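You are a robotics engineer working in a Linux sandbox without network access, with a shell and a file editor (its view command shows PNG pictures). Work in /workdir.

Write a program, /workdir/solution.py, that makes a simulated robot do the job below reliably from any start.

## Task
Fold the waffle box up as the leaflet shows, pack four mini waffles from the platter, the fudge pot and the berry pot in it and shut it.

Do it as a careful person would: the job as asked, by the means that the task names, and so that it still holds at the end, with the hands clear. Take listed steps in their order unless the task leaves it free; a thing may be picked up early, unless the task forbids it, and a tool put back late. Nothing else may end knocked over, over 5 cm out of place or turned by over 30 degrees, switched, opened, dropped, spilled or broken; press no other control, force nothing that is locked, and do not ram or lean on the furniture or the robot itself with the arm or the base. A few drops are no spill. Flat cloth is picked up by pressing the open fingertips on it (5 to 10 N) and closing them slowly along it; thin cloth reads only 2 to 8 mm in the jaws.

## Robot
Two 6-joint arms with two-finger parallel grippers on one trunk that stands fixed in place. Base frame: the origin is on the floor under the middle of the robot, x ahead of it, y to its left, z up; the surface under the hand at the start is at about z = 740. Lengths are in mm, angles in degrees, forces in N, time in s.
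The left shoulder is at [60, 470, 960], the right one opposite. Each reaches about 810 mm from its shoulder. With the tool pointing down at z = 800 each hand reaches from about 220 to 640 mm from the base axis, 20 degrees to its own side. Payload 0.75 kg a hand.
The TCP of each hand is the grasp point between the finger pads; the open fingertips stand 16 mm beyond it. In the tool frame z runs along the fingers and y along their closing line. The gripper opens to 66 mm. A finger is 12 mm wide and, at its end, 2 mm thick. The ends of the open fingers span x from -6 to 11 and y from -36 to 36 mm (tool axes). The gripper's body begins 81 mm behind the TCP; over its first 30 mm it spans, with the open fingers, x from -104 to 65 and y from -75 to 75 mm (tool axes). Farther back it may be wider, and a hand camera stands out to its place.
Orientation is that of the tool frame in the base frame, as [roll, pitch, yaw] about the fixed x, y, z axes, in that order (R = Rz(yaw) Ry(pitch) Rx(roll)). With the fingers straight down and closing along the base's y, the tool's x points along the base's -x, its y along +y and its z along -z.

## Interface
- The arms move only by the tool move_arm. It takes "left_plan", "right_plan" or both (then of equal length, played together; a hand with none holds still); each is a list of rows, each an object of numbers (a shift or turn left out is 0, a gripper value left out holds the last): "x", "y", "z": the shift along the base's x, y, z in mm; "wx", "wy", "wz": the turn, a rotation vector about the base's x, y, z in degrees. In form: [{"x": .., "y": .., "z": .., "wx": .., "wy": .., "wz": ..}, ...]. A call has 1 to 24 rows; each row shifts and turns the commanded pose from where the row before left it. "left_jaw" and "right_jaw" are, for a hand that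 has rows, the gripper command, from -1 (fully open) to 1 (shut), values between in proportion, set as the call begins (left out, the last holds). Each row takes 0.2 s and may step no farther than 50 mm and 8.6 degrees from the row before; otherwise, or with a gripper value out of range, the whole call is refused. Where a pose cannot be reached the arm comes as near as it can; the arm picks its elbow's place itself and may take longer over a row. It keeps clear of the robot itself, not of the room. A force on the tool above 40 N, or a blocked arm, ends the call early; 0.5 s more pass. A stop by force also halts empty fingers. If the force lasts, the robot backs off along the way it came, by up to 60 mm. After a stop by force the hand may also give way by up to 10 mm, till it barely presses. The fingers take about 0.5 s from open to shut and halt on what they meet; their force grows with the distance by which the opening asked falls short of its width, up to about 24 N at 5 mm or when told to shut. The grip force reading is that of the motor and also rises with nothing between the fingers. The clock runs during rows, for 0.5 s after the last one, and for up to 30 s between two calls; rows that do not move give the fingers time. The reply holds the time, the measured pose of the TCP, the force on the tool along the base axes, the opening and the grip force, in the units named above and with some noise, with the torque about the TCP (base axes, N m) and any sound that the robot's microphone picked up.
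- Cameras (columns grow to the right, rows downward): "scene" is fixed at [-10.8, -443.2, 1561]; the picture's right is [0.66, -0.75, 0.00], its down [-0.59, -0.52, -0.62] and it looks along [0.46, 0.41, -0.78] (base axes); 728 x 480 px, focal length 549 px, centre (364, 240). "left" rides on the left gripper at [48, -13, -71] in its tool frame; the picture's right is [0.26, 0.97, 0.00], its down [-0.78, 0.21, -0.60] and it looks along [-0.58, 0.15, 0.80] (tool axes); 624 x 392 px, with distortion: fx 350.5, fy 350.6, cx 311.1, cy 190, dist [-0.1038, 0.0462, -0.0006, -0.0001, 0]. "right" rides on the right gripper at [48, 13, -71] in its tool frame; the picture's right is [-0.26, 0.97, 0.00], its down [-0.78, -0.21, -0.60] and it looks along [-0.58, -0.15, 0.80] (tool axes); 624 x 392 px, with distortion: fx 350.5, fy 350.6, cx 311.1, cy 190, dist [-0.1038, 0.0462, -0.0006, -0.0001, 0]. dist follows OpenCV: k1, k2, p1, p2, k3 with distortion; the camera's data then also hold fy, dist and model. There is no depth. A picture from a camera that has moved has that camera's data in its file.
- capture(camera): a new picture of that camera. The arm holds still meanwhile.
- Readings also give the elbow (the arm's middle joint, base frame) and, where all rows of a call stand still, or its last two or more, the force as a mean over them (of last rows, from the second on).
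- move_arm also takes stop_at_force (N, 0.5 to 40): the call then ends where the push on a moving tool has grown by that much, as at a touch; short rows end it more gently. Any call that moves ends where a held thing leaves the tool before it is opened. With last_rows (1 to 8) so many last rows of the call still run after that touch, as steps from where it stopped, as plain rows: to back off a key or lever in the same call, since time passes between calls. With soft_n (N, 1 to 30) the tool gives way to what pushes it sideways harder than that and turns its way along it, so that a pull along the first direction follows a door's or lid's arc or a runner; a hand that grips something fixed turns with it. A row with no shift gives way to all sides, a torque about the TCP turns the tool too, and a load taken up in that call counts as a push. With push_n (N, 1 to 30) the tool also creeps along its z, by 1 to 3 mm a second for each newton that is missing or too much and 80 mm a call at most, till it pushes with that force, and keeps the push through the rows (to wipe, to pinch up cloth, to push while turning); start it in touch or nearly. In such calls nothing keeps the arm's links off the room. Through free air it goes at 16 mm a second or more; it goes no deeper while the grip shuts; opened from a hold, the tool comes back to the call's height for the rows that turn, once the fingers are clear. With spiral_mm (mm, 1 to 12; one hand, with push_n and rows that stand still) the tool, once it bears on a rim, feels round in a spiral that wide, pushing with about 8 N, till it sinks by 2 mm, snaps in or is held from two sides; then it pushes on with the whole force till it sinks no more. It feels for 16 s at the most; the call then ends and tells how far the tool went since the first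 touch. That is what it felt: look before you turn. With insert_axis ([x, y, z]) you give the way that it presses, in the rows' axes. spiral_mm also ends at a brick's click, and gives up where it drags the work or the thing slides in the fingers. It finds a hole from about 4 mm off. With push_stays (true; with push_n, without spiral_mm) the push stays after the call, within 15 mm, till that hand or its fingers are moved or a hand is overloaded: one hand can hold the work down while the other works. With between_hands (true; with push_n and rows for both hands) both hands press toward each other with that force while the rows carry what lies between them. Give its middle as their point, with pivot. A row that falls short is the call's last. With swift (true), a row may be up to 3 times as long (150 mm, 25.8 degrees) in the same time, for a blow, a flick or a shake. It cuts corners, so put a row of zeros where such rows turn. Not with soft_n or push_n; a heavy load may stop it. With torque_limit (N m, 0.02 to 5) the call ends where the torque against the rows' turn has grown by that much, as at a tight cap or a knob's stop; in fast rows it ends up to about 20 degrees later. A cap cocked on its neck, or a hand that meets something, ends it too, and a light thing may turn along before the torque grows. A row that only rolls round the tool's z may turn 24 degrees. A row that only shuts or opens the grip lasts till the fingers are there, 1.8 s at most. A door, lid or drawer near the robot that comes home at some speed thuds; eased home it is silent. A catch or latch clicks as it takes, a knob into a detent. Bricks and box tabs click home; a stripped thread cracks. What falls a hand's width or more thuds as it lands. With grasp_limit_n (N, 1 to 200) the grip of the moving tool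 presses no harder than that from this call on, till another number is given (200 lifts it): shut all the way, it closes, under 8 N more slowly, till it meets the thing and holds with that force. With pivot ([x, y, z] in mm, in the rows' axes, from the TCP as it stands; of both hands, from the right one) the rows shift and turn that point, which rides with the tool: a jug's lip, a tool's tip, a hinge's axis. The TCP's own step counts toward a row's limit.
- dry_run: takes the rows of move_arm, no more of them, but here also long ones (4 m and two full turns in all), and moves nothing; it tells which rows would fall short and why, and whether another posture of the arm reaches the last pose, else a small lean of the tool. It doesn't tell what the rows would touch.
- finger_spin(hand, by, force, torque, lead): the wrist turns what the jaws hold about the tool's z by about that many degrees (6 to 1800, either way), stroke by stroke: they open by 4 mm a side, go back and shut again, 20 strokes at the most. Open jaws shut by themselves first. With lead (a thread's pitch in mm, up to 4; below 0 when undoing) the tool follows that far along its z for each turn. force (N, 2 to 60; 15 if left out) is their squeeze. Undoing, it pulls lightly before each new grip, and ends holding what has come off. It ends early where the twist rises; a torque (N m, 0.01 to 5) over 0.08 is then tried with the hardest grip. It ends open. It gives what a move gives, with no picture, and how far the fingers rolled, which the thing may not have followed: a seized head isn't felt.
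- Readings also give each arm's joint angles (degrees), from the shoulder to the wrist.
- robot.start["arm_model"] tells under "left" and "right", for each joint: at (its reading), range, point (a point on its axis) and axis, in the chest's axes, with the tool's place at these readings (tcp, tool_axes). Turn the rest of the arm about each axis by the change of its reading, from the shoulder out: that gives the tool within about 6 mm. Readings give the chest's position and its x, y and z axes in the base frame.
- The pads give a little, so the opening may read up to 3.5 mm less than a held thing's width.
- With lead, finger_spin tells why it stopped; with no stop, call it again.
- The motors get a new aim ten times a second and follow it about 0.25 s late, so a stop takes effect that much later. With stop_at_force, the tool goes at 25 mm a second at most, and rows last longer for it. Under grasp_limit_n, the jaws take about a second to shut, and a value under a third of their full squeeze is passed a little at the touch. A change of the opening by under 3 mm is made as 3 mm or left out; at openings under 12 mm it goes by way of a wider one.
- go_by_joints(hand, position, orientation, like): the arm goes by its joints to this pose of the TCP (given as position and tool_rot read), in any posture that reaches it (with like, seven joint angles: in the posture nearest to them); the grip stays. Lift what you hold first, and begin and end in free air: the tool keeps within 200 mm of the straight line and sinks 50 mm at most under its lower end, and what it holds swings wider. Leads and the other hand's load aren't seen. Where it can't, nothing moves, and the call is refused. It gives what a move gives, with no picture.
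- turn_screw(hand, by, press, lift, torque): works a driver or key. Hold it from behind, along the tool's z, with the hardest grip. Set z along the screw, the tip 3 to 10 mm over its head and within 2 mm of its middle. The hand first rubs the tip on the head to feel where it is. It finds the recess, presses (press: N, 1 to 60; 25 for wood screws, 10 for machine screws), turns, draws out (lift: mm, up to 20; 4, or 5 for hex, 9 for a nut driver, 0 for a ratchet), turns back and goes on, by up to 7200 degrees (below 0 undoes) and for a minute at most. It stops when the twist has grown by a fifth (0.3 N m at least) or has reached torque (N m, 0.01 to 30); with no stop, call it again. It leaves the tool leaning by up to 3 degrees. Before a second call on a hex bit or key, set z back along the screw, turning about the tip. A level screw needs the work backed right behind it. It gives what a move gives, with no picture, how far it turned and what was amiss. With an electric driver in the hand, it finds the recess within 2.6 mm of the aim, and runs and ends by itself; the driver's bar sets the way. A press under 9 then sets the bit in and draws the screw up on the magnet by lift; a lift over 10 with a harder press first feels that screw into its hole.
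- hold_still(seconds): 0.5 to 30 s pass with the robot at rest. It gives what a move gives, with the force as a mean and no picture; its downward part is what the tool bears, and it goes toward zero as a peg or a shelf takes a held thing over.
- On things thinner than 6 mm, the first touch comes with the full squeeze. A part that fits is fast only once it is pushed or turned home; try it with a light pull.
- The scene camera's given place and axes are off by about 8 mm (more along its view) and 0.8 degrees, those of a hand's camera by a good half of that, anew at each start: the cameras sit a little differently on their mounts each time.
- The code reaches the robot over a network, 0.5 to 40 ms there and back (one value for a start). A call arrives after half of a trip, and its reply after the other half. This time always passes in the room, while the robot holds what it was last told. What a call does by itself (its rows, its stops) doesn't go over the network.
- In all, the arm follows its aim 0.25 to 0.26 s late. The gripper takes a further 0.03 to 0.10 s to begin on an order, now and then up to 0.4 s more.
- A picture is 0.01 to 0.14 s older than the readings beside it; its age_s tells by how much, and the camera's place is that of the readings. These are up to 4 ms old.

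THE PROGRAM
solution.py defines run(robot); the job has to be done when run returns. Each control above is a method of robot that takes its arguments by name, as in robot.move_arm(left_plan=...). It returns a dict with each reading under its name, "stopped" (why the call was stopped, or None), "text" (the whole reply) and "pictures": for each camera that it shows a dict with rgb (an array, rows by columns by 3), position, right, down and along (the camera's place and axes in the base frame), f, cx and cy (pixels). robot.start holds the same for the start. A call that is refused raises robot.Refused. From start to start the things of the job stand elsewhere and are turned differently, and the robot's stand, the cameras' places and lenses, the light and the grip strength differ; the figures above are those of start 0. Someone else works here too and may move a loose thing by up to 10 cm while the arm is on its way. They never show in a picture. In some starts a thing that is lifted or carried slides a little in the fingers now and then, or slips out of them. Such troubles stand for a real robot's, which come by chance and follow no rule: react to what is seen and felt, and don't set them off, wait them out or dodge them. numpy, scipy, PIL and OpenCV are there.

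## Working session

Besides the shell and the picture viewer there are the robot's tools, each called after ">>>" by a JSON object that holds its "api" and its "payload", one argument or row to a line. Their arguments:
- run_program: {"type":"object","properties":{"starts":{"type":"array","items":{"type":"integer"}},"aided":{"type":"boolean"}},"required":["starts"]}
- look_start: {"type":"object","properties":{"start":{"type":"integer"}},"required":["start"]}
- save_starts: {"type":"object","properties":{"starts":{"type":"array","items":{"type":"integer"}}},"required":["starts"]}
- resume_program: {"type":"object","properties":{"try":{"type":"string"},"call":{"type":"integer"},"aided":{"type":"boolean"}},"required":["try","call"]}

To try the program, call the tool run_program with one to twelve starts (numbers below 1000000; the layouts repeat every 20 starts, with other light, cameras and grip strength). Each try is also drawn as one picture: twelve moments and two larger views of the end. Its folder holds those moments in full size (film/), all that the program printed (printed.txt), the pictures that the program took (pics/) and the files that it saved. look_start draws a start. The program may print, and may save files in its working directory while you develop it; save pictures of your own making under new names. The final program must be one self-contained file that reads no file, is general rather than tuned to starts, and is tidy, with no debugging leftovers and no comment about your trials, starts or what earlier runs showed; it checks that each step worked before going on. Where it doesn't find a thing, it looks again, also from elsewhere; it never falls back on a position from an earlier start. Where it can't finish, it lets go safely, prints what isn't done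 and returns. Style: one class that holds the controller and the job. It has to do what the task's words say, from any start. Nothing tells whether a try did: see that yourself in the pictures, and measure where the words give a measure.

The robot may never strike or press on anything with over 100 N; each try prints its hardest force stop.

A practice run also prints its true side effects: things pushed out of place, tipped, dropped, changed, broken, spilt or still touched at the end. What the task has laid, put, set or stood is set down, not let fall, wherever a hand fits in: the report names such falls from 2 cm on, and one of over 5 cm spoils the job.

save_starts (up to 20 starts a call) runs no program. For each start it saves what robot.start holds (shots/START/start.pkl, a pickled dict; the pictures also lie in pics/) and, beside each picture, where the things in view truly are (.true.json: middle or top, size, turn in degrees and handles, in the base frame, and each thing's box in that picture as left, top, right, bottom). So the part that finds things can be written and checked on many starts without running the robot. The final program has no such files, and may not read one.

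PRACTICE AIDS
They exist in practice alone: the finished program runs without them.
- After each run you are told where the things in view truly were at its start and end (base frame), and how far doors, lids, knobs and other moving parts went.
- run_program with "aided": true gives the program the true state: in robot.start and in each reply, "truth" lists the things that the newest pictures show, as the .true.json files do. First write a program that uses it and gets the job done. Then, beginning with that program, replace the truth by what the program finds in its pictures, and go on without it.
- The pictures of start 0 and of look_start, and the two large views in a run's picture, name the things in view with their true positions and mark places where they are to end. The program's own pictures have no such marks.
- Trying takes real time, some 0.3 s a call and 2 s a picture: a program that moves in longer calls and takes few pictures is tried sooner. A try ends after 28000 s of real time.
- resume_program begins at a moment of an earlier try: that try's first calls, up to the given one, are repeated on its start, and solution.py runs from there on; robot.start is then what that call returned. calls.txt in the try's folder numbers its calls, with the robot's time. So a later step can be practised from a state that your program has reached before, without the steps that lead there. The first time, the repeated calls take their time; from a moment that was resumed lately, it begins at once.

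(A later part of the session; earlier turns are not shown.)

```bash
cd /workdir && cat src/a_base.py src/b_box.py
```

```text
"""Fold the waffle box, pack four waffles and two pots in it, and shut it.

Lengths are in mm, angles in degrees, forces in N. Places are given in the box's frame unless
said otherwise: its origin lies on the table under the middle of the box's floor, y runs toward
the lid and x away from the robot. A pose is (place, axes, tip): the point `tip` of the tool is
at `place` and the tool's axes are the columns of `axes`.
"""
import re
from contextlib import suppress
from functools import partial
from types import SimpleNamespace

import cv2
import numpy as np
from scipy.spatial.transform import Rotation

LEFT, RIGHT, SCENE = "left", "right", "scene"
HANDS = (LEFT, RIGHT)
TABLE = 740.0        # height of the table top
TABLE_EDGE = 290.0   # from this x on there is table under the work
TRIES = 4            # for each step of the job
X, Y, Z = np.eye(3)


# ------------------------------------------------------------------------------ geometry

def vec(*values):
    return np.array(values, float)


def unit(v):
    return v / np.linalg.norm(v, axis=-1, keepdims=True)


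def cos(angle):
    return np.cos(np.radians(angle))


def sin(angle):
    return np.sin(np.radians(angle))


def atan(rise, run):
    return np.degrees(np.arctan2(rise, run))


def wrap(angle, period=360):
    return (angle + period / 2) % period - period / 2


def turn(rotation_vector):
    return cv2.Rodrigues(np.radians(rotation_vector))[0]


def turn_between(start, end):
    return Rotation.from_matrix(end @ start.T).as_rotvec(degrees=True)


def steps(start, end, count):
    """Evenly spaced values after `start`, up to `end`."""
    return np.linspace(start, end, count + 1)[1:]


def tool_axes(along, closing):
    return np.column_stack([np.cross(closing, along), closing, along])


def leaning(azimuth, tilt, roll=0):
    """Axes of a tool that points down and, by `tilt`, toward `azimuth`."""
    return turn(azimuth * Z) @ turn(-tilt * Y) @ tool_axes(-Z, Y) @ turn(roll * Z)


def twist(axis, point):
    """Motion per degree about a line, as (turn, shift of the origin)."""
    return np.radians(np.r_[axis, np.cross(point, axis)])


# ----------------------------------------------------------------------------- arm model

JOINT_LOW = vec(-175, -104, 2, -175, -105, -175)
JOINT_HIGH = vec(175, 70, 178, 175, 126, 175)
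UPPER_ARM, FOREARM, HAND_LENGTH = vec(60, 0, 300), 300.0, 199.7
SAG = vec(0, 0.132, 0.156, 1.1, 0.66, 2.0)        # lag per N m of the arm's own weight
GIVE = vec(0.6, 0.22, 0.2, 1.1, 0.5, 2.5)         # lag per N m of a push at the fingers
PLAY = vec(0.16, 0.19, 0.21, 0.17, 0.2, 0.15)     # dead band of the friction
PLAY_PER_LOAD = vec(0, 0.072, 0.031, 0, 0.1, 0)
FINGER = [((-3.5, 10), (-1.5, 3), 17.5), ((-28, 26), (0, 33), -40)]  # x, y spans at two z
LEVER = np.radians([600, 600, 450, 100, 200, 20])  # fingertip travel per degree


def footing(hand, error):
    """The shoulder's place and the axes that the arm stands on, given its shift and tilt."""
    root = vec(60, 470 if hand == LEFT else -470, 960) + error[:3]
    return root, turn(vec(*error[3:5], 0))


def linkage(hand, joints, error=np.zeros(5)):
    """Joint axes, a point on each, and the tool's place and axes, in the base frame."""
    mirror = -1 if hand == LEFT else 1
    root, stand = footing(hand, error)
    base = stand @ turn(mirror * joints[0] * Z)
    fore = base @ turn((joints[1] + joints[2]) * Y)
    rolled = fore @ turn(mirror * joints[3] * Z)
    tool = rolled @ turn(joints[4] * Y) @ turn(mirror * joints[5] * Z)
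    elbow = root + base @ turn(joints[1] * Y) @ UPPER_ARM
    wrist = elbow + FOREARM * fore[:, 2]
    return SimpleNamespace(
        axes=np.array([mirror * base[:, 2], base[:, 1], base[:, 1], mirror * fore[:, 2],
                       rolled[:, 1], mirror * tool[:, 2]]),
        points=np.array([root, root, elbow, wrist, wrist, wrist]),
        tcp=wrist + HAND_LENGTH * tool[:, 2], tool=tool)


def joints_for(hand, tcp, tool, near=None, error=np.zeros(5)):
    """Joint angles for a pose of the TCP, in the posture nearest to `near`."""
    mirror = -1 if hand == LEFT else 1
    root, stand = footing(hand, error)
    wrist, tool = stand.T @ (tcp - HAND_LENGTH * tool[:, 2] - root), stand.T @ tool
    span, upper = np.linalg.norm(wrist), np.linalg.norm(UPPER_ARM)
    if span > upper + FOREARM - 0.5:
        raise RuntimeError(f"a pose is beyond the {hand} arm's reach")
    azimuth, slope = atan(wrist[1], wrist[0]), atan(np.hypot(*wrist[:2]), wrist[2])
    back, on = (np.degrees(np.arccos((a * a + span * span - b * b) / (2 * a * span)))
                for a, b in ((upper, FOREARM), (FOREARM, upper)))
    lift = slope - back - atan(UPPER_ARM[0], UPPER_ARM[2])
    rest = (turn(azimuth * Z) @ turn((slope + on) * Y)).T @ tool
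    postures = [vec(mirror * azimuth, lift, slope + on - lift,
                    mirror * atan(k * rest[1, 2], k * rest[0, 2]),
                    k * np.degrees(np.arccos(np.clip(rest[2, 2], -1, 1))),
                    mirror * atan(k * rest[2, 1], -k * rest[2, 0])) for k in (1, -1)]
    if near is None:
        return postures[0]
    return min((near + wrap(p - near) for p in postures), key=lambda p: np.abs(p - near).sum())


def joint_margin(joints):
    return min((joints - JOINT_LOW).min(), (JOINT_HIGH - joints).min())


def weight_torques(hand, joints):
    arm = linkage(hand, joints)
    upper, fore = np.diff(arm.points[1:4], axis=0)
    held = 0.82 * arm.tool @ vec(-12, 0, 80)
    moments = [0 * Z, 2.1 * upper + 1.28 * fore + held, 1.28 * fore + held, held, held, held]
    return (arm.axes * np.cross(moments, -9.81e-3 * Z)).sum(1)


def push_torques(hand, joints, force, tip):
    arm = linkage(hand, joints)
    return (arm.axes * np.cross(arm.tcp + arm.tool @ tip - arm.points, force)).sum(1) / 1000


# ------------------------------------------------------------------------- the box's card

HALF_CARD = 1.5
SIDE_HINGE, EAR_HINGE, END_HINGE, WING_HINGE = 91.7, 93.2, 96.7, 87.3
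WALL, WALL_TOP, INNER_WALL, LID = 51.0, 6.8, 48.2, 183.2
SIDES = {-1: "near", 1: "far"}
ENDS = {-1: "front", 1: "back"}


def card_panels():
    """Each panel's parent, hinge point, hinge axis and convex outlines on the flat blank."""
    def strip(y0, half0, y1, half1, middle=0):
        return [(middle - half0, y0), (middle + half0, y0),
                (middle + half1, y1), (middle - half1, y1)]

    side = [(91.7, -93.2), (142.5, -93.2), (142.5, 93.2), (91.7, 93.2)]
    ear = [(95.4, 93.2), (140.6, 93.2), (140.6, 132.5), (130.3, 152.4), (95.4, 152.4)]
    wing = [(87.3, 154), (97.7, 157.8), (107.7, 165), (116.3, 175.4), (130, 201.7),
            (130, 307.2), (87.3, 323.7)]
    tabs = [strip(-202.6, 18, -205.6, 16, middle) for middle in (-50, 50)]
    panels = {
        "floor": (None, -END_HINGE * Y, X, [strip(-96.7, 91.7, 96.7, 91.7)]),
        "front wall": ("floor", -END_HINGE * Y, -X, [strip(-96.7, 93, -147.6, 93)]),
        "wall top": ("front wall", -147.6 * Y, -X, [strip(-147.6, 89, -154.4, 89)]),
        "inner wall": ("wall top", -154.4 * Y, -X, [strip(-154.4, 88.8, -202.6, 86)] + tabs),
        "back wall": ("floor", END_HINGE * Y, X, [strip(96.7, 91.5, 147.8, 91.5)]),
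        "lid": ("back wall", 147.8 * Y, X, [strip(147.8, 87.3, 331, 87.3)]),
        "flap": ("lid", 331 * Y, X, [strip(331, 82.3, 374, 70.4)])}
    for sx, which in SIDES.items():
        panels[f"{which} side"] = ("floor", sx * SIDE_HINGE * X, -sx * Y, [side * vec(sx, 1)])
        panels[f"{which} wing"] = ("lid", sx * WING_HINGE * X, -sx * Y, [wing * vec(sx, 1)])
        for sy, end in ENDS.items():
            panels[f"{which} {end} ear"] = (f"{which} side", sy * EAR_HINGE * Y, sy * X,
                                            [ear * vec(sx, sy)])
    return panels


def card_model():
    """The panels as convex plates (bounding planes) with points along their rims."""
    panels = card_panels()
    names = list(panels)
    carried = np.eye(len(names), dtype=bool)
    planes, plate_panel, rim = [], [], []
    for index, (parent, _, _, outlines) in enumerate(panels.values()):
        if parent:
            carried[index] |= carried[names.index(parent)]
        for outline in outlines:
            corners = np.c_[outline, np.zeros(len(outline))]
            faces = [(*Z, HALF_CARD), (*-Z, HALF_CARD)]
            for a, b in zip(corners, np.roll(corners, -1, 0)):
                out = unit(np.cross(b - a, Z))
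                out *= np.sign(out @ (a - corners.mean(0)))
                faces.append((*out, out @ a))
                count = int(np.linalg.norm(b - a) / 5.5)
                rim += [(index, *(a + (b - a) * (k + 0.5) / count), *out) for k in range(count)]
            planes.append(faces + faces[:9 - len(faces)][:1] * (9 - len(faces)))
            plate_panel.append(index)
    rim = np.array(rim)
    return SimpleNamespace(panels=panels, names=names, carried=carried, planes=np.array(planes),
                           plate_panel=plate_panel, rim_panel=rim[:, 0].astype(int),
                           rim=rim[:, 1:4], rim_out=rim[:, 4:])


CARD = card_model()

# The state that the pictures are fitted with: the box's x, y and yaw, its folds, and the errors
# of the scene camera (shift, turn) and of each arm (its footing's shift and tilt, its six
# joints, its camera's shift and turn).
BOX = slice(0, 3)
FOLDS = slice(3, 3 + len(CARD.names))
FOLD = {name: FOLDS.start + index for index, name in enumerate(CARD.names)}
ERRORS = {SCENE: slice(FOLDS.stop, FOLDS.stop + 6), LEFT: slice(FOLDS.stop + 6, FOLDS.stop + 23),
          RIGHT: slice(FOLDS.stop + 23, FOLDS.stop + 40)}
STATE_SIZE = FOLDS.stop + 40
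SCENE_SPREAD = (8, 8, 12, 0.8, 0.8, 0.8)
ARM_SPREAD = (3, 3, 3, 0.6, 0.6, 1, 0.6, 0.6, 3, 2, 3, 4, 4, 4, 0.5, 0.5, 0.5)


def posed_card(state):
    """The card in the base frame, with the motion that each entry of the state gives it."""
    origin = vec(state[0], state[1], TABLE + HALF_CARD)
    frames = {None: (turn(state[2] * Z), origin)}
    twists = [np.r_[0 * X, X], np.r_[0 * Y, Y], twist(Z, origin)]
    for name, (parent, point, axis, _) in CARD.panels.items():
        axes, shift = frames[parent]
        folded = axes @ turn(state[FOLD[name]] * axis)
        frames[name] = (folded, shift + (axes - folded) @ point)
        twists.append(twist(axes @ axis, shift + axes @ point))
    axes, shift = (np.array([frames[name][k] for name in CARD.names]) for k in (0, 1))
    normals = np.einsum("pij,pkj->pki", axes[CARD.plate_panel], CARD.planes[..., :3])
    own = axes[CARD.rim_panel]
    return SimpleNamespace(
        twists=np.array(twists), normals=normals,
        offsets=CARD.planes[..., 3] + np.einsum("pki,pi->pk", normals, shift[CARD.plate_panel]),
        rim=np.einsum("nij,nj->ni", own, CARD.rim) + shift[CARD.rim_panel],
        out=np.einsum("nij,nj->ni", own, CARD.rim_out), up=own[:, :, 2])


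def hits_card(card, eye, points):
    """Which of the rays from `eye` through `points` meet the card."""
    room = (card.offsets - card.normals @ eye).T[:, :, None].astype(np.float32)
    speed = (card.normals.transpose(1, 0, 2) @ (points - eye).T + 1e-9).astype(np.float32)
    time = room / speed
    return (np.where(speed < 0, time, 0).max(0) < np.where(speed > 0, time, 1e9).min(0)).any(0)


# ------------------------------------------------------------------------------- pictures

USUAL_PALETTE = vec(-0.23, -0.11, 5.05), 0.45


def project(camera, points):
    """Pixels of base-frame points; those out of view land outside the picture."""
    local = (points - camera.eye) @ camera.axes
    flat = local[..., :2] / np.maximum(local[..., 2:], 1e-3)
    radius = (flat ** 2).sum(-1, keepdims=True).clip(0, 2)
    k1, k2, p1, p2, k3 = camera.distortion
    gain = 1 + radius * (k1 + radius * (k2 + radius * k3)) + 2 * flat @ [[p2], [p1]]
    return (camera.centre + camera.focal * (flat * gain + radius * [p2, p1])).clip(-1e4, 1e4)


def sample(image, pixels):
    """The image's values at a grid of pixels; NaN outside it."""
    return cv2.remap(image, pixels.astype(np.float32), None, cv2.INTER_LINEAR,
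                     borderValue=(np.nan,) * 4)


def table_grid(x_range, y_range, step, height=0):
    xs, ys = np.meshgrid(np.arange(*x_range, step), np.arange(*y_range, step), indexing="ij")
    return np.stack([xs, ys, np.full(xs.shape, TABLE + height)], -1).astype(float)


def tones(rgb):
    """Redness, blueness and brightness of each pixel, as logarithms."""
    red, green, blue = np.log(cv2.GaussianBlur(rgb.astype(np.float32), (0, 0), 0.7) + 3).T
    return np.ascontiguousarray(np.stack([red - green, blue - green, (red + green) / 2]).T)


def hide_fingers(picture, gap):
    """Blank out the fingers in a hand camera's picture: they mirror the colours around them."""
    arm = linkage(picture.name, picture.joints)
    for side in (-1, 1):
        corners = [(x, side * (gap / 2 + y), z) for xs, ys, z in FINGER for x in xs for y in ys]
        pixels = project(picture, arm.tcp + corners @ arm.tool.T).astype(np.int32)
        cv2.fillConvexPoly(picture.tone, cv2.convexHull(pixels), (np.nan,) * 3)


def palette(camera, last):
    """The green table's tone and how much warmer the card is; if hidden, as in `last`."""
    seen = sample(camera.tone, project(camera, table_grid((300, 700), (-520, 520), 4)))
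    lit = seen[seen[..., 2] > 4.2]
    if len(lit) < 300 or (greenest := np.sort(lit[:, 0])[299]) > -0.05:
        return last
    table = np.median(lit[lit[:, 0] < greenest + 0.16], 0)
    warmth = (seen - table) @ (X - Y)
    card = warmth[(warmth > 0.27) & (warmth < 0.75)]
    return table, np.median(card) if len(card) > 300 else last[1]


def card_and_table(tone):
    """Warmth (0 on the table, 1 on the card), and which tones are card and which table."""
    red, blue, bright = np.moveaxis(tone, -1, 0)
    warmth = red - blue
    return (warmth, (warmth > 0.62) & (warmth < 2.2) & (bright > -1.1),
            (warmth < 0.28) & (red < 0.24) & (bright > -0.75))


def outline_offsets(card, camera, reach):
    """Seek the card's outline against the table within `reach` of where the model has it."""
    view = camera.eye - card.rim
    face = np.where(((view * card.up).sum(1) > 0) != ((view * card.out).sum(1) > 0), 1, -1)
    up = card.up * face[:, None]
    points = card.rim + HALF_CARD * up
    across = unit(np.cross(view, np.cross(card.up, card.out)))
    across *= np.sign((across * (card.out + up)).sum(1))[:, None]
    pixel = np.linalg.norm(view, axis=1) / camera.focal[0]
    pixels = project(camera, points)
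    index = np.flatnonzero((np.abs(pixels - camera.centre) < camera.centre + 10).all(1))
    for distance in (0.5, 4):
        beside = points[index] + distance * pixel[index, None] * across[index]
        index = index[~hits_card(card, camera.eye, beside)]
    if len(index) < 2:
        return None
    points, across, pixel, pixels = points[index], across[index], pixel[index], pixels[index]
    direction = project(camera, points + across * pixel[:, None]) - pixels
    limit = np.clip(reach / pixel, 2, 60)
    margin, half = 3, int(limit.max()) + 4
    offsets = np.arange(-half, half + 1.0)
    lines = sample(camera.tone, pixels[:, None] + offsets[:, None] * direction[:, None])
    warmth, is_card, is_table = card_and_table(lines)
    at = np.arange(margin - 1, len(offsets) - margin)
    inside, outside = at - margin + 1, at + margin
    level = (warmth[:, inside] + warmth[:, outside]) / 2
    above, below = warmth[:, at] - level, warmth[:, at + 1] - level
    crossing = is_card[:, inside] & is_table[:, outside] & (above >= 0) & (below < 0)
    place = np.where(crossing, offsets[at] + above / np.where(crossing, above - below, 1), 1e3)
    offset = place[np.arange(len(index)), np.abs(place).argmin(1)]
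    found = np.abs(offset) <= limit
    ray = points - camera.eye
    over_table = camera.eye[0] + ray[:, 0] * (TABLE - camera.eye[2]) / ray[:, 2] > TABLE_EDGE
    return SimpleNamespace(
        panel=CARD.rim_panel[index], offset=offset * pixel, found=found,
        noise=np.hypot(0.4 * pixel, 0.4), lever=np.c_[np.cross(points, across), across],
        wrong=~found & (is_table[:, half - margin] | is_card[:, half + margin] & over_table))


def aimed(picture, state):
    """A picture's camera with its errors taken out, and the motion that each error gives it."""
    error = state[ERRORS[picture.name]]
    if picture.name == SCENE:
        carrier, twists, eye, axes = np.eye(3), [], picture.eye, picture.axes
    else:
        read = linkage(picture.name, picture.joints)
        arm = linkage(picture.name, picture.joints + error[5:11], error)
        carrier, twists = arm.tool, [np.r_[0 * axis, axis] for axis in (X, Y, Z)]
        twists += [twist(axis, arm.points[0]) for axis in (X, Y)]
        twists += map(twist, arm.axes, arm.points)
        eye = arm.tcp + carrier @ read.tool.T @ (picture.eye - read.tcp)
        axes = read.tool.T @ picture.axes
    eye = eye + carrier @ error[-6:-3]
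    twists += [np.r_[0 * axis, axis] for axis in carrier.T]
    twists += [twist(axis, eye) for axis in carrier.T]
    return SimpleNamespace(**{**vars(picture), "eye": eye, "twists": np.array(twists),
                              "axes": carrier @ turn(error[-3:]) @ axes})


def fit_outline(pictures, start, expected, spread, reaches, ignored=()):
    """Fit the state to the card's outline; entries with no spread stay as they are."""
    state, free = start.copy(), spread > 0
    trusted = ~CARD.carried[:, [CARD.names.index(name) for name in ignored]].any(1)
    for reach in reaches:
        card, rows, offsets, noise = posed_card(state), [np.zeros((0, STATE_SIZE))], [[]], [[]]
        for picture in pictures:
            camera = aimed(picture, state)
            edge = outline_offsets(card, camera, reach)
            if edge:
                used = edge.found & trusted[edge.panel]
                row = np.zeros((used.sum(), STATE_SIZE))
                row[:, :FOLDS.stop] = edge.lever[used] @ card.twists.T
                row[:, FOLDS] *= CARD.carried[edge.panel[used]]
                row[:, ERRORS[picture.name]] = -edge.lever[used] @ camera.twists.T
                rows.append(row)
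                offsets.append(edge.offset[used])
                noise.append(np.hypot(edge.noise[used], reach / 5))
        rows, offsets, noise = np.vstack(rows)[:, free], np.hstack(offsets), np.hstack(noise)
        stiffness, change = spread[free] ** -2, np.zeros(free.sum())
        for _ in range(4):
            weighted = rows.T * (0.3 / (noise ** 2 + (offsets - rows @ change) ** 2))
            change = np.linalg.solve(weighted @ rows + np.diag(stiffness),
                                     weighted @ offsets + stiffness * (expected - state)[free])
        state[free] += change
    return state


def agreement(pictures, state):
    """How many points of the model's outline the pictures confirm, and how many they deny."""
    card, confirmed, denied = posed_card(state), 0.0, 0.0
    for picture in pictures:
        edge = outline_offsets(card, aimed(picture, state), 3)
        if edge:
            close = np.exp(-(edge.offset / edge.noise) ** 2 / 12)[edge.found]
            confirmed += close.sum()
            denied += edge.wrong.sum() + 0.5 * (1 - close).sum()
    return confirmed, denied


def search_table(picture, state, yaws):
    """The state with the box shifted and turned to where the picture shows its shape."""
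    camera, cell = aimed(picture, state), 5
    table = table_grid((-250, 1150), (-700, 850), cell)
    _, is_card, is_table = card_and_table(sample(camera.tone, project(camera, table)))
    seen = is_card.astype(np.float32) - is_table
    best, best_score = state, -np.inf
    for yaw in yaws:
        trial = state.copy()
        trial[2] = yaw
        around = table_grid(state[0] + vec(-420, 420), state[1] + vec(-420, 420), cell)
        shape = hits_card(posed_card(trial), camera.eye, around.reshape(-1, 3))
        shape = shape.reshape(around.shape[:2]).astype(np.uint8)
        template = 2.0 * shape - cv2.dilate(shape, np.ones((9, 9)))
        scores = cv2.matchTemplate(seen, template.astype(np.float32), cv2.TM_CCORR)
        if scores.max() > best_score:
            corner = np.unravel_index(scores.argmax(), scores.shape)
            trial[:2] += (table[corner] - around[0, 0])[:2]
            best, best_score = trial, scores.max()
    return best
```

```bash
cd /workdir && cat src/c_goods.py src/d_poses.py
```

```text
# ------------------------------------------------------------------------------ the goods

ON_TABLE, IN_BOX, ON_PLATTER = 0.0, 3.0, 8.0      # the heights that a thing can stand at
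CARRIED = 80.0                                    # clears the walls even if the thing has slid


def solid(corners, *levels):
    """The corners of a prism or a cone, from the height and the radius of each of its ends."""
    angles = (np.arange(corners) + 0.5) * 360 / corners
    return np.array([(r * cos(a), r * sin(a), z) for z, r in levels for a in angles])


def looks_baked(red, blue, bright):
    return np.minimum(np.maximum(red - blue + bright - 1.6, -0.95 - blue), -0.45 - blue) / 0.2


def looks_like_sauce(red, blue, bright):
    return np.minimum(red - blue - 0.4 * bright - 0.68, blue + 0.3) / 0.1


def looks_white(red, blue, bright):
    return np.min([red - 0.3, blue + 0.1, 0.8 - red + blue, bright + 0.6], 0) / 0.1


def looks_coloured(red, blue, bright):
    return -looks_white(red, blue, bright)


# A thing's look is a list of parts, each drawn over those before it. `spot` tells which part
# gives it away, how far from its axis toward the camera, at what height and over what width.
WAFFLE_LOOK = SimpleNamespace(
    parts=[(solid(4, (0.5, 36), (19.5, 36)), looks_baked)],
    spot=(0, 0, 10, 14), yaws=(0, 30, 60))
POT_ON_WHITE = SimpleNamespace(
    parts=[(solid(16, (0, 17.7), (28.5, 21.3)), looks_like_sauce),
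           (solid(16, (28.5, 23.2), (32, 23.2)), looks_white)],
    spot=(0, 17, 8, 4), yaws=(0,))
POT_ON_CARD = SimpleNamespace(
    parts=[(solid(16, (28.5, 27), (32, 27)), looks_coloured), POT_ON_WHITE.parts[1]],
    spot=(1, 0, 32, 12), yaws=(0,))

# `hold` is the height of the fingertips on a thing; `outside` and `inside` are its looks.
WAFFLE = SimpleNamespace(name="waffle", width=52, hold=7, outside=WAFFLE_LOOK, inside=WAFFLE_LOOK,
                         slots=[(x, y) for x in (52, -52) for y in (36, -32)])
POT = SimpleNamespace(name="pot", width=46, hold=12, outside=POT_ON_WHITE, inside=POT_ON_CARD,
                      slots=[(0, 36), (0, -32)])
GOODS = (WAFFLE, POT)


def apart(first, second):
    return np.hypot(*(first[:2] - second[:2]))


def likeness(look, camera):
    """For each part of a look, how much each pixel is like it: -1 to 1, and 0 if hidden."""
    tone = np.moveaxis(camera.tone, -1, 0)
    images = [np.nan_to_num(test(*tone).clip(-1, 1)) for _, test in look.parts]
    images[-1] = cv2.morphologyEx(images[-1], cv2.MORPH_CLOSE, np.ones((5, 5)))
    return images


def silhouette(look, frame, height, camera):
    """For each pixel, which part of a thing that stands here covers it, counted from 1."""
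    drawn = np.zeros(camera.tone.shape[:2], np.uint8)
    for index, (corners, _) in enumerate(look.parts, 1):
        points = vec(*frame[:2], TABLE + height) + corners @ turn(frame[2] * Z).T
        outline = cv2.convexHull(np.int32(16 * project(camera, points)))
        cv2.fillConvexPoly(drawn, outline, index, cv2.LINE_8, 4)
    return drawn


def fit_thing(look, place, height, camera, images, others=()):
    """The thing near `place` that best explains what `others` leave of a picture, or None."""
    def evidence(frame):
        drawn = silhouette(look, frame, height, camera)
        values = [image[drawn == index] for index, image in enumerate(images, 1)]
        return np.array([(v.clip(0, 1).sum(), -v.clip(-1, 0).sum()) for v in values]).T

    def score(frame):
        confirmed, denied = evidence(frame)
        return confirmed[look.spot[0]] - denied.sum()

    for other in others:
        taken = silhouette(look, other.frame, height, camera) > 0
        images = [np.where(taken, -0.2, image) for image in images]
    frame = max((vec(*place[:2], yaw) for yaw in look.yaws), key=score)
    best, moves = score(frame), [X, -X, Y, -Y] + [2 * Z, -2 * Z] * (len(look.yaws) > 1)
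    for step in (4, 2, 1, 0.5):
        last = None
        while best != last and apart(frame, place) < 40:
            last = best
            for move in moves:
                if (trial := score(frame + step * move)) > best:
                    best, frame = trial, frame + step * move
    pixel = np.linalg.norm(vec(*frame[:2], TABLE + height) - camera.eye) / camera.focal[0]
    confirmed, denied = evidence(frame) * pixel ** 2
    if apart(frame, place) > 35 or confirmed.sum() < 1000 or (confirmed < 40 + 1.8 * denied).any():
        return None
    redness = np.nanmedian(camera.tone[silhouette(look, frame, height, camera) == 1, 0])
    return SimpleNamespace(frame=frame, height=height, redness=redness)


def find_things(kind, camera, inside, wanted):
    """The things of a kind in the box, or outside it, at the places that `wanted` allows."""
    look, height = (kind.inside, IN_BOX) if inside else (kind.outside, ON_PLATTER)
    part, ahead, above, width = look.spot
    things, images = [], likeness(look, camera)
    grid = table_grid((230, 700), (-505, 320), 3, height + above)
    spots = grid + ahead * unit((camera.eye - grid) * (X + Y))
    heat = np.nan_to_num(sample(images[part], project(camera, spots)))
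    heat = np.where(wanted(grid), cv2.GaussianBlur(heat, (0, 0), width / 3), -1)
    while heat.max() > 0.1:
        peak = grid[np.unravel_index(heat.argmax(), heat.shape)]
        heat[np.linalg.norm(grid - peak, axis=-1) < 30] = -1
        if thing := fit_thing(look, peak, height, camera, images, things):
            things.append(thing)
    for _ in range(len(things)):
        place = things.pop(0).frame
        if thing := fit_thing(look, place, height, camera, images, things):
            thing.kind = kind
            things.append(thing)
    return things


def stands_on_platter(thing, camera):
    """Whether more white than table shows at the side of a thing's foot that faces the camera."""
    around = solid(36, (thing.height, thing.kind.width / 2 + 6))
    middle = vec(*thing.frame[:2], TABLE)
    facing = around[around[:, :2] @ (camera.eye - middle)[:2] > 0]
    tone = sample(camera.tone, project(camera, middle + facing[None]))[0]
    return (looks_white(*tone.T) > 0).sum() > card_and_table(tone)[2].sum()


# ---------------------------------------------------------------------------------- poses

OPEN, SHUT = 66, 0
FULL_GRIP = 200
TIP = vec(1.5, 0, 16)             # the point between the ends of the fingers
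BASE = vec(0, 0, 0)               # the base frame, raised to the table top, as x, y, yaw

# Where the box is put for each part of the work, so that the arms reach it: x, y, yaw.
FOR_SIDES, FOR_FRONT, FOR_BACK = vec(385, 75, 0), vec(358, 50, -8), vec(385, 50, -15)
FOR_FLAP, FOR_PACKING = vec(355, 55, 5), vec(370, -30, 3)

FRONT_SCANS = {"front wall": (0, 92), "wall top": (0, 95)}

PARKED = {LEFT: (vec(330, 400, 230), leaning(-15, 0), TIP),
          RIGHT: (vec(330, -400, 230), leaning(15, 0), TIP)}

# Views that calibrate a hand: y of the point looked at, azimuth, tilt, roll and distance.
VIEWS = {
    LEFT: [(120, 5, 45, -105, 320), (240, 50, 45, -150, 240), (240, -85, 15, -15, 280),
           (0, -10, 25, 90, 320), (0, -160, 30, -120, 280), (60, -70, 40, 150, 280),
           (240, 80, 10, 30, 280)],
    RIGHT: [(-120, 100, 20, -30, 320), (-120, 145, 35, 60, 320), (0, 40, 30, -90, 320),
            (-120, -20, 40, 165, 280), (-120, -65, 30, -165, 240), (60, 10, 40, -105, 320),
            (60, 100, 40, 105, 320)]}

# The right hand's views of the goods: x, y and z of its fingertips, azimuth and tilt.
BOX_VIEWS = [(-45, 15, 170, 0, -14), (-30, -45, 230, 90, -14), (15, -75, 230, 120, -21)]
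SURVEYS = [(315, -330, 230, 12, 0), (290, -230, 210, 0, 0), (290, -440, 210, 10, 0),
           (260, -330, 230, 10, -18), (430, -440, 200, 55, 0), (400, -160, 220, 15, 5),
           (400, -400, 180, -10, 5), (330, -330, 220, 95, 0)]


def placed(pose, frame):
    """A pose given in a frame on the table, in the base frame."""
    place, axes, tip = pose
    heading = turn(frame[2] * Z)
    return vec(frame[0], frame[1], TABLE) + heading @ place, heading @ axes, tip


def backed(pose, distance):
    place, axes, tip = pose
    return place - distance * axes[:, 2], axes, tip


def view_pose(hand, target, axes, distance):
    """The pose from which the hand's camera has `target` in the middle of its picture."""
    mirror = -1 if hand == LEFT else 1
    return target, axes, vec(48, 13 * mirror, -71) + distance * vec(-0.58, -0.15 * mirror, 0.8)


def pinch_pose(hinge, out, inside, height, tilt, gap):
    """The jaws astride a panel that lies toward `out`, the inner fingertip `inside` its hinge."""
    axes = turn(tilt * np.cross(out, Z)) @ tool_axes(-Z, np.abs(out))
    return hinge - inside * out + height * Z, axes, TIP - out.sum() * gap / 2 * Y


def wall_pose(hinge, out, angle, radius):
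    """The jaws on both faces of a wall that stands at `angle`, `radius` from its hinge."""
    axis = np.cross(out, Z)
    return (hinge + HALF_CARD * Z + radius * turn(angle * axis) @ out,
            turn((angle - 90) * axis) @ tool_axes(-Z, np.abs(out)), TIP)


def ear_pose(sx, sy, angle, height):
    """The jaws, from above, on both faces of an ear that is folded by `angle`."""
    along = vec(-sx * sin(angle), sy * cos(angle), 0)
    facing = sx if sy > 0 else 1
    return (vec(sx * SIDE_HINGE, sy * EAR_HINGE, height) + 40 * along,
            tool_axes(-Z, np.cross(-Z, facing * along)), TIP)


def ear_angle(sx, sy, camera, state):
    """An ear's fold, from the flutes along its top edge; None if they do not show."""
    angles, radii = np.arange(-30.0, 121), np.arange(8.0, 58)[:, None]
    along = np.stack([-sx * sin(angles), sy * cos(angles), 0 * angles], -1)[:, None]
    edge = radii * along + np.interp(radii, (39.3, 59.2), (48.9, 38.6)) * Z
    edge = edge @ turn(sx * (state[FOLD[f"{SIDES[sx]} side"]] - 90) * Y)
    edge = (edge + vec(sx * SIDE_HINGE, sy * EAR_HINGE, HALF_CARD)) @ turn(-state[2] * Z)
    bright = sample(camera.tone, project(camera, edge + vec(*state[:2], TABLE)))[..., 2]
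    ripple = np.abs(2 * bright[:, 4:-4] - bright[:, 8:] - bright[:, :-8]).clip(0, 0.5)
    ripple = np.convolve(np.nan_to_num(ripple).mean(1), np.ones(3) / 3, "same")
    return angles[ripple.argmax()] if ripple.max() > 0.2 else None


def heading(angle):
    """A direction in the box's middle plane: 0 points toward the lid's end, 90 up."""
    return vec(0, cos(angle), sin(angle))


def profile_pose(place, slope, finger=0, lean=0):
    """The jaws in the box's middle plane, coming from `heading(slope)`.

    `finger` moves the point that is put at `place` along the closing line, toward the finger
    that is nearer the lid when the hand points down."""
    closing = heading(slope - 90)
    return place, turn(-lean * closing) @ tool_axes(-heading(slope), closing), TIP + finger * Y


def tray_pose(height, tilt=0):
    """The jaws on the finished front wall, the tray tipped forward by `tilt`."""
    return profile_pose(vec(28, -98.2, 0) + turn(tilt * X) @ vec(0, 4.9, height), 90 + tilt)


def back_hinge(tilt=0):
    return -98.2 * Y + turn(tilt * X) @ vec(0, 194.9, HALF_CARD)


def flap_pose(rise, fold, tilt=0, slope=None):
    """The jaws on the flap, folded by `fold`, when back wall and lid rise at `rise`."""
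    place = back_hinge(tilt) + (WALL + LID) * heading(rise) + 22 * heading(rise + fold)
    return profile_pose(place, rise + fold if slope is None else slope, lean=15)


def wing_pose(sx, rise, fold):
    """The jaws on a wing, folded by `fold`, coming from the flap's end of the lid."""
    along = heading(rise)
    out = sx * cos(fold) * X + sin(fold) * heading(rise + 90)
    place = back_hinge() + sx * WING_HINGE * X + 198 * along + 30 * out
    return place, tool_axes(-cos(25) * along - sin(25) * out, np.cross(out, along)), TIP


def on_front_flap(wall, top, distance):
    """A point on the outer face of the inner wall, `distance` from the front wall's top."""
    return (vec(0, -END_HINGE, HALF_CARD) + WALL * heading(180 - wall)
            + distance * heading(180 - wall - top) + HALF_CARD * heading(270 - wall - top))


def on_back(rise, distance):
    """A point on the outside of the back wall and the lid, when both rise at `rise`."""
    return back_hinge() + distance * heading(rise) + HALF_CARD * heading(rise - 90)


def on_flap(ajar, fold):
    """A point on the outside of the flap, folded by `fold`, when the lid is `ajar`."""
    along = 180 - ajar + fold
    return (back_hinge() + WALL * Z + LID * heading(180 - ajar) + 32 * heading(along)
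            + HALF_CARD * heading(along - 90))


def holding_pose(kind, height, short=0):
    """The jaws on a thing that stands at `height`, or `short` of it; in the thing's frame."""
    return vec(-short, 0, height + kind.hold), leaning(0, 15), vec(3.5, 0, 16)
```

```bash
cd /workdir && cat src/e_ctl.py
```

```text
class WaffleBoxJob:
    """Drives the arms, follows the box by eye, and does the job step by step.

    Whatever goes wrong in a step is raised as RuntimeError; `attempt` then frees the hands,
    looks again and repeats the step from the state that the box is in.
    """

    def __init__(self, robot):
        self.robot, self.reply = robot, robot.start
        self.state = np.zeros(STATE_SIZE)
        self.folds = dict.fromkeys(CARD.names, 0.0)
        self.palettes = dict.fromkeys((SCENE, *HANDS), USUAL_PALETTE)
        self.arms, self.sounds = {}, []
        self.floor_held, self.tray_frame, self.load, self.packed = False, None, None, None

    # --------------------------------------------------------------------------- readings

    @property
    def box(self):
        return self.state[BOX].copy()

    def error(self, hand):
        return self.state[ERRORS[hand]]

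    def gap(self, hand):
        return self.reply[f"{hand}_finger_gap"]

    def read_joints(self, hand):
        return np.delete(self.reply[f"{hand}_joint angles"], 2)

    def read_pose(self, hand):
        tool = Rotation.from_euler("xyz", self.reply[f"{hand}_tool_rot"], degrees=True)
        return vec(*self.reply[f"{hand}_position"]), tool.as_matrix()

    def true_joints(self, hand):
        """The joints' true angles; the tool's pose is read more finely than they are."""
        coarse = self.read_joints(hand)
        fine = joints_for(hand, *self.read_pose(hand), coarse)
        return (fine if np.abs(fine - coarse).max() < 0.3 else coarse) + self.error(hand)[5:11]

    def aim(self, hand, tip=TIP):
        """The pose that the hand is aiming at, in the base frame."""
        arm = linkage(hand, self.arms[hand].aim, self.error(hand))
        return arm.tcp + arm.tool @ tip, arm.tool, tip

    def lag(self, hand):
        """From the fingertips to where they are meant to be, in the base frame."""
        arm = linkage(hand, self.true_joints(hand), self.error(hand))
        return self.aim(hand)[0] - arm.tcp - arm.tool @ TIP

    # ------------------------------------------------------------------------ arm control

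    def order_for(self, hand):
        """The pose to command so that the soft, sticky joints come to rest at the aim."""
        arm = self.arms[hand]
        weight = weight_torques(hand, arm.aim)
        ordered = linkage(hand, arm.strained - self.error(hand)[5:11] - SAG * weight + arm.bias
                          + arm.sense * (PLAY + PLAY_PER_LOAD * np.abs(weight)))
        return ordered.tcp, ordered.tool

    def call(self, control, **options):
        """Use one of the robot's controls; returns why it ended early, if it did."""
        self.reply = control(**options)
        self.sounds += re.findall(r"\w+", self.reply.get("heard") or "")
        return self.reply["stopped"] or "a move fell short" * ("out of reach" in self.reply["text"])

    def restate(self):
        """Give both orders as poses: rows only tell changes, and any stop resets both hands."""
        for _ in range(3):
            stopped = False
            for hand, arm in self.arms.items():
                tcp, tool = arm.order
                angles = Rotation.from_matrix(tool).as_euler("xyz", degrees=True)
                try:
                    stopped |= bool(self.call(
                        self.robot.go_by_joints, hand=hand, position=tcp.tolist(),
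                        orientation=angles.tolist(), like=np.insert(arm.aim, 2, 0).tolist()))
                except self.robot.Refused:
                    arm.order = self.read_pose(hand)
            if not stopped:
                return

    def take_over(self, postures):
        """Begin to control the arms afresh, at these joint angles."""
        for hand, joints in postures.items():
            self.arms[hand] = SimpleNamespace(aim=joints, strained=joints, sense=np.zeros(6),
                                              bias=np.zeros(6), push=np.zeros(3), tip=TIP)
            self.arms[hand].order = self.order_for(hand)
        self.restate()

    def carry_on(self, stop):
        """After a stop: go on if card has only sprung off a finger, else give the step up."""
        if self.load or "left the tool" not in stop:
            self.take_over({hand: self.true_joints(hand) for hand in HANDS})
            raise RuntimeError(stop)
        self.restate()

    def orders_along(self, hand, path, push):
        """The poses to command along a path of joint angles while the push changes to `push`."""
        arm = self.arms[hand]
        orders = [arm.order]
        for joints, force in zip(path, steps(arm.push, push, len(path))):
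            strained = joints + GIVE * push_torques(hand, joints, force, arm.tip)
            change = strained - arm.strained
            arm.sense = np.where(np.abs(change) > 0.01, np.sign(change), arm.sense)
            arm.bias = arm.bias * np.exp(-np.abs(change) / 3)
            arm.aim, arm.strained, arm.push = joints, strained, force
            (tcp, tool), (last_tcp, last_tool) = self.order_for(hand), arm.order
            shift, spin = tcp - last_tcp, turn_between(last_tool, tool)
            part = 1 / max(1, np.linalg.norm(shift) / 49, np.linalg.norm(spin) / 8.5)
            arm.order = last_tcp + part * shift, turn(part * spin) @ last_tool
            orders.append(arm.order)
        return orders

    def play(self, paths, gaps=None, pushes=None, grip=None):
        """Run equally long joint paths; `pushes` are forces that the hands are to end with."""
        for hand, path in paths.items():
            if min(map(joint_margin, path)) < 1:
                raise RuntimeError(f"a pose is beyond the {hand} arm's joints")
        options = {f"{hand}_jaw": float(np.clip(1 - gap / 33, -1, 1))
                   for hand, gap in (gaps or {}).items() if gap is not None}
        if grip:
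            options["grasp_limit_n"] = grip
        pushes = {hand: self.arms[hand].push for hand in paths} | (pushes or {})
        orders = {hand: self.orders_along(hand, path, pushes[hand]) for hand, path in paths.items()}
        done, count = 0, max(map(len, paths.values()))
        while done < count:
            for hand, poses in orders.items():
                part = poses[done:done + 25]
                options[f"{hand}_plan"] = [
                    dict(zip(("x", "y", "z", "wx", "wy", "wz"),
                             np.r_[b[0] - a[0], turn_between(a[1], b[1])].tolist()))
                    for a, b in zip(part, part[1:])]
            stop = self.call(self.robot.move_arm, **options)
            row = re.search(r"row (\d+)", stop)
            done = min(count, done + (int(row.group(1)) if row else 24))
            for hand, poses in orders.items():
                self.arms[hand].order = poses[done]
            if stop:
                self.carry_on(stop)

    def follow(self, ways, speed=25, spin=6, rows=1, **options):
        """Move the hands together, in straight lines, through poses in the base frame."""
        paths = {hand: [self.arms[hand].aim] for hand in ways}
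        last = {hand: self.aim(hand) for hand in ways}
        for poses in zip(*ways.values()):
            legs, count = {}, rows
            for hand, (place, axes, tip) in zip(ways, poses):
                from_place, from_axes, from_tip = last[hand]
                start = from_place + from_axes @ (tip - from_tip)
                legs[hand] = start, place - start, from_axes, turn_between(from_axes, axes), tip
                travel = np.linalg.norm(place - axes @ tip - start + from_axes @ tip)
                count = max(count, travel / speed, np.linalg.norm(legs[hand][3]) / spin)
                last[hand], self.arms[hand].tip = (place, axes, tip), tip
            for hand, (start, shift, from_axes, turning, tip) in legs.items():
                for part in steps(0, 1, int(np.ceil(count))):
                    tool = turn(part * turning) @ from_axes
                    paths[hand].append(joints_for(hand, start + part * shift - tool @ tip, tool,
                                                  paths[hand][-1], self.error(hand)))
        self.play({hand: path[1:] for hand, path in paths.items()}, **options)

    def move(self, hand, *poses, frame=None, gap=None, push=None, **options):
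        """Move one hand through poses in the box's frame; with none, it stays where it is."""
        frame = self.box if frame is None else frame
        way = [placed(pose, frame) for pose in poses] or [self.aim(hand, self.arms[hand].tip)]
        pushes = {} if push is None else {hand: turn(frame[2] * Z) @ push}
        self.follow({hand: way}, gaps={hand: gap}, pushes=pushes, **options)

    def joints_at(self, hand, pose, frame=None):
        place, axes, tip = placed(pose, self.box if frame is None else frame)
        return joints_for(hand, place - axes @ tip, axes, None, self.error(hand))

    def swing(self, hand, pose, frame=None, gap=None):
        """Go to a pose through free air, by the joints."""
        start, end = self.arms[hand].aim, self.joints_at(hand, pose, frame)
        fine = [linkage(hand, joints) for joints in np.linspace(start, end, 13)]
        count = 12 * max(max(np.linalg.norm(b.tcp - a.tcp) / 35,
                             np.linalg.norm(turn_between(a.tool, b.tool)) / 7.5)
                         for a, b in zip(fine, fine[1:]))
        self.arms[hand].tip = pose[2]
        self.play({hand: [*steps(start, end, int(count) + 1), end]}, {hand: gap}, {hand: 0 * Z})
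        if np.linalg.norm(self.lag(hand)) > 7:
            self.restate()

    def settle(self, hand, tolerance=0.8, rounds=4):
        """Trim away what the friction leaves between the hand and its aim."""
        arm = self.arms[hand]
        for _ in range(rounds):
            if np.linalg.norm(self.lag(hand)) <= tolerance:
                break
            miss = arm.aim - self.true_joints(hand)
            matters, onward = np.abs(miss) * LEVER > 0.3, np.sign(miss) == arm.sense
            arm.bias = np.where(matters, np.where(onward, arm.bias + miss, arm.bias / 2), arm.bias)
            arm.sense = np.where(matters, np.sign(miss), arm.sense)
            self.play({hand: [arm.aim]})

    def shift(self, hand, distance, **options):
        """Move the hand by a distance in the base frame."""
        place, axes, tip = self.aim(hand)
        self.follow({hand: [(place + distance, axes, tip)]}, **options)

    def wait(self, seconds):
        if stop := self.call(self.robot.hold_still, seconds=seconds):
            self.carry_on(stop)

    def park(self, hand):
        self.swing(hand, PARKED[hand], BASE, OPEN)

    # ---------------------------------------------------------------------------- looking

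    def picture(self, name):
        raw = self.robot.capture(camera=name)["pictures"][name]
        axes = Rotation.from_matrix(np.column_stack([raw["right"], raw["down"], raw["along"]]))
        picture = SimpleNamespace(
            name=name, eye=vec(*raw["position"]), axes=axes.as_matrix(), tone=tones(raw["rgb"]),
            focal=vec(raw["f"], raw.get("fy", raw["f"])), centre=vec(raw["cx"], raw["cy"]),
            distortion=raw.get("dist", np.zeros(5)))
        if name != SCENE:
            picture.joints = self.read_joints(name)
            hide_fingers(picture, self.gap(name))
        table, warmth = self.palettes[name] = palette(picture, self.palettes[name])
        picture.tone = ((picture.tone - table) / vec(warmth, warmth, 1)).astype(np.float32)
        return picture

    def view(self, name):
        return aimed(self.picture(name), self.state)

    def fit_box(self, pictures, start, scans):
        """Fit the box near `start`; `scans` names the folds in doubt and their ranges."""
        spread = np.zeros(STATE_SIZE)
        spread[BOX], spread[FOLDS], spread[FOLD["floor"]] = (20, 20, 6), 1.5, 0
        state = fit_outline(pictures, start, start, spread, (20, 14, 9, 6, 4), scans)
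        expected = start.copy()
        for name, (low, high) in scans.items():
            trials = np.tile(state, (int((high - low) / 3) + 1, 1))
            trials[:, FOLD[name]] = angles = np.linspace(low, high, len(trials))
            scores = [np.subtract(*agreement(pictures, trial)) for trial in trials]
            state = trials[np.argmax(scores - 0.05 * np.abs(angles - self.folds[name]))]
            expected[FOLD[name]], spread[FOLD[name]] = state[FOLD[name]], 6
        state = fit_outline(pictures, state, expected, spread, (5, 4, 3, 2))
        return state, *agreement(pictures, state)

    def look(self, *hands, scans=None):
        """Find the box anew with the scene camera and the cameras of these hands."""
        pictures, scans = [self.picture(name) for name in (SCENE, *hands)], scans or {}
        start = self.state.copy()
        start[FOLDS] = list(self.folds.values())
        fit = self.fit_box(pictures, start, scans)
        if fit[1] < 60 or fit[2] > 0.15 * fit[1]:
            start = search_table(pictures[0], start, start[2] + np.arange(-40, 41, 5))
            fit = max(fit, self.fit_box(pictures, start, scans), key=lambda f: f[1] - f[2])
        state, confirmed, denied = fit
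        if confirmed < 30 or denied > 0.4 * confirmed:
            raise RuntimeError("the box is not seen as it should be")
        self.state = state
        self.folds.update({name: state[FOLD[name]] for name in scans})
        return aimed(pictures[-1], state)

    def calibrate(self):
        """Find the flat blank, and from many views of it the errors of arms and cameras."""
        spread = np.zeros(STATE_SIZE)
        spread[BOX], spread[ERRORS[SCENE]] = (30, 30, 10), SCENE_SPREAD
        pictures = [self.picture(SCENE)]
        self.state[BOX] = 450, 50, 0
        start = search_table(pictures[0], self.state, np.arange(-90, 91, 5))
        self.state = fit_outline(pictures, start, start, spread, (15, 10, 6, 4))
        for hand in HANDS:
            spread[ERRORS[hand]] = ARM_SPREAD
            for y, azimuth, tilt, roll, distance in VIEWS[hand]:
                pose = view_pose(hand, y * Y, leaning(azimuth - self.box[2], tilt, roll), distance)
                if self.reaches(hand, pose):
                    self.swing(hand, pose, gap=OPEN)
                    pictures.append(self.picture(hand))
            self.park(hand)
        expected = np.zeros(STATE_SIZE)
        expected[BOX] = self.box
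        state = fit_outline(pictures, self.state, expected, spread,
                            (40, 30, 22, 15, 10, 6, 4, 3, 2, 2))
        counts = [agreement([picture], state) for picture in pictures]
        if len(pictures) < 11 or any(denied > 10 + 0.6 * confirmed for confirmed, denied in counts):
            raise RuntimeError("the views of the blank do not agree")
        self.state = state

    def reaches(self, hand, *poses, frame=None, margin=3):
        try:
            return all(joint_margin(self.joints_at(hand, pose, frame)) > margin for pose in poses)
        except RuntimeError:
            return False

    def approach(self, hand, pose, gap, scans=None):
        """Hover at a pose and look; follow the box if it turns out to lie elsewhere."""
        for _ in range(3):
            before = self.box
            self.swing(hand, pose, gap=gap)
            camera = self.look(hand, scans=scans)
            if self.is_at(before, 20, 8):
                return camera
        raise RuntimeError("the box does not stay in its place")

    def is_at(self, frame, distance, angle):
        off = self.box - frame
        return np.hypot(*off[:2]) <= distance and abs(off[2]) <= angle
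```

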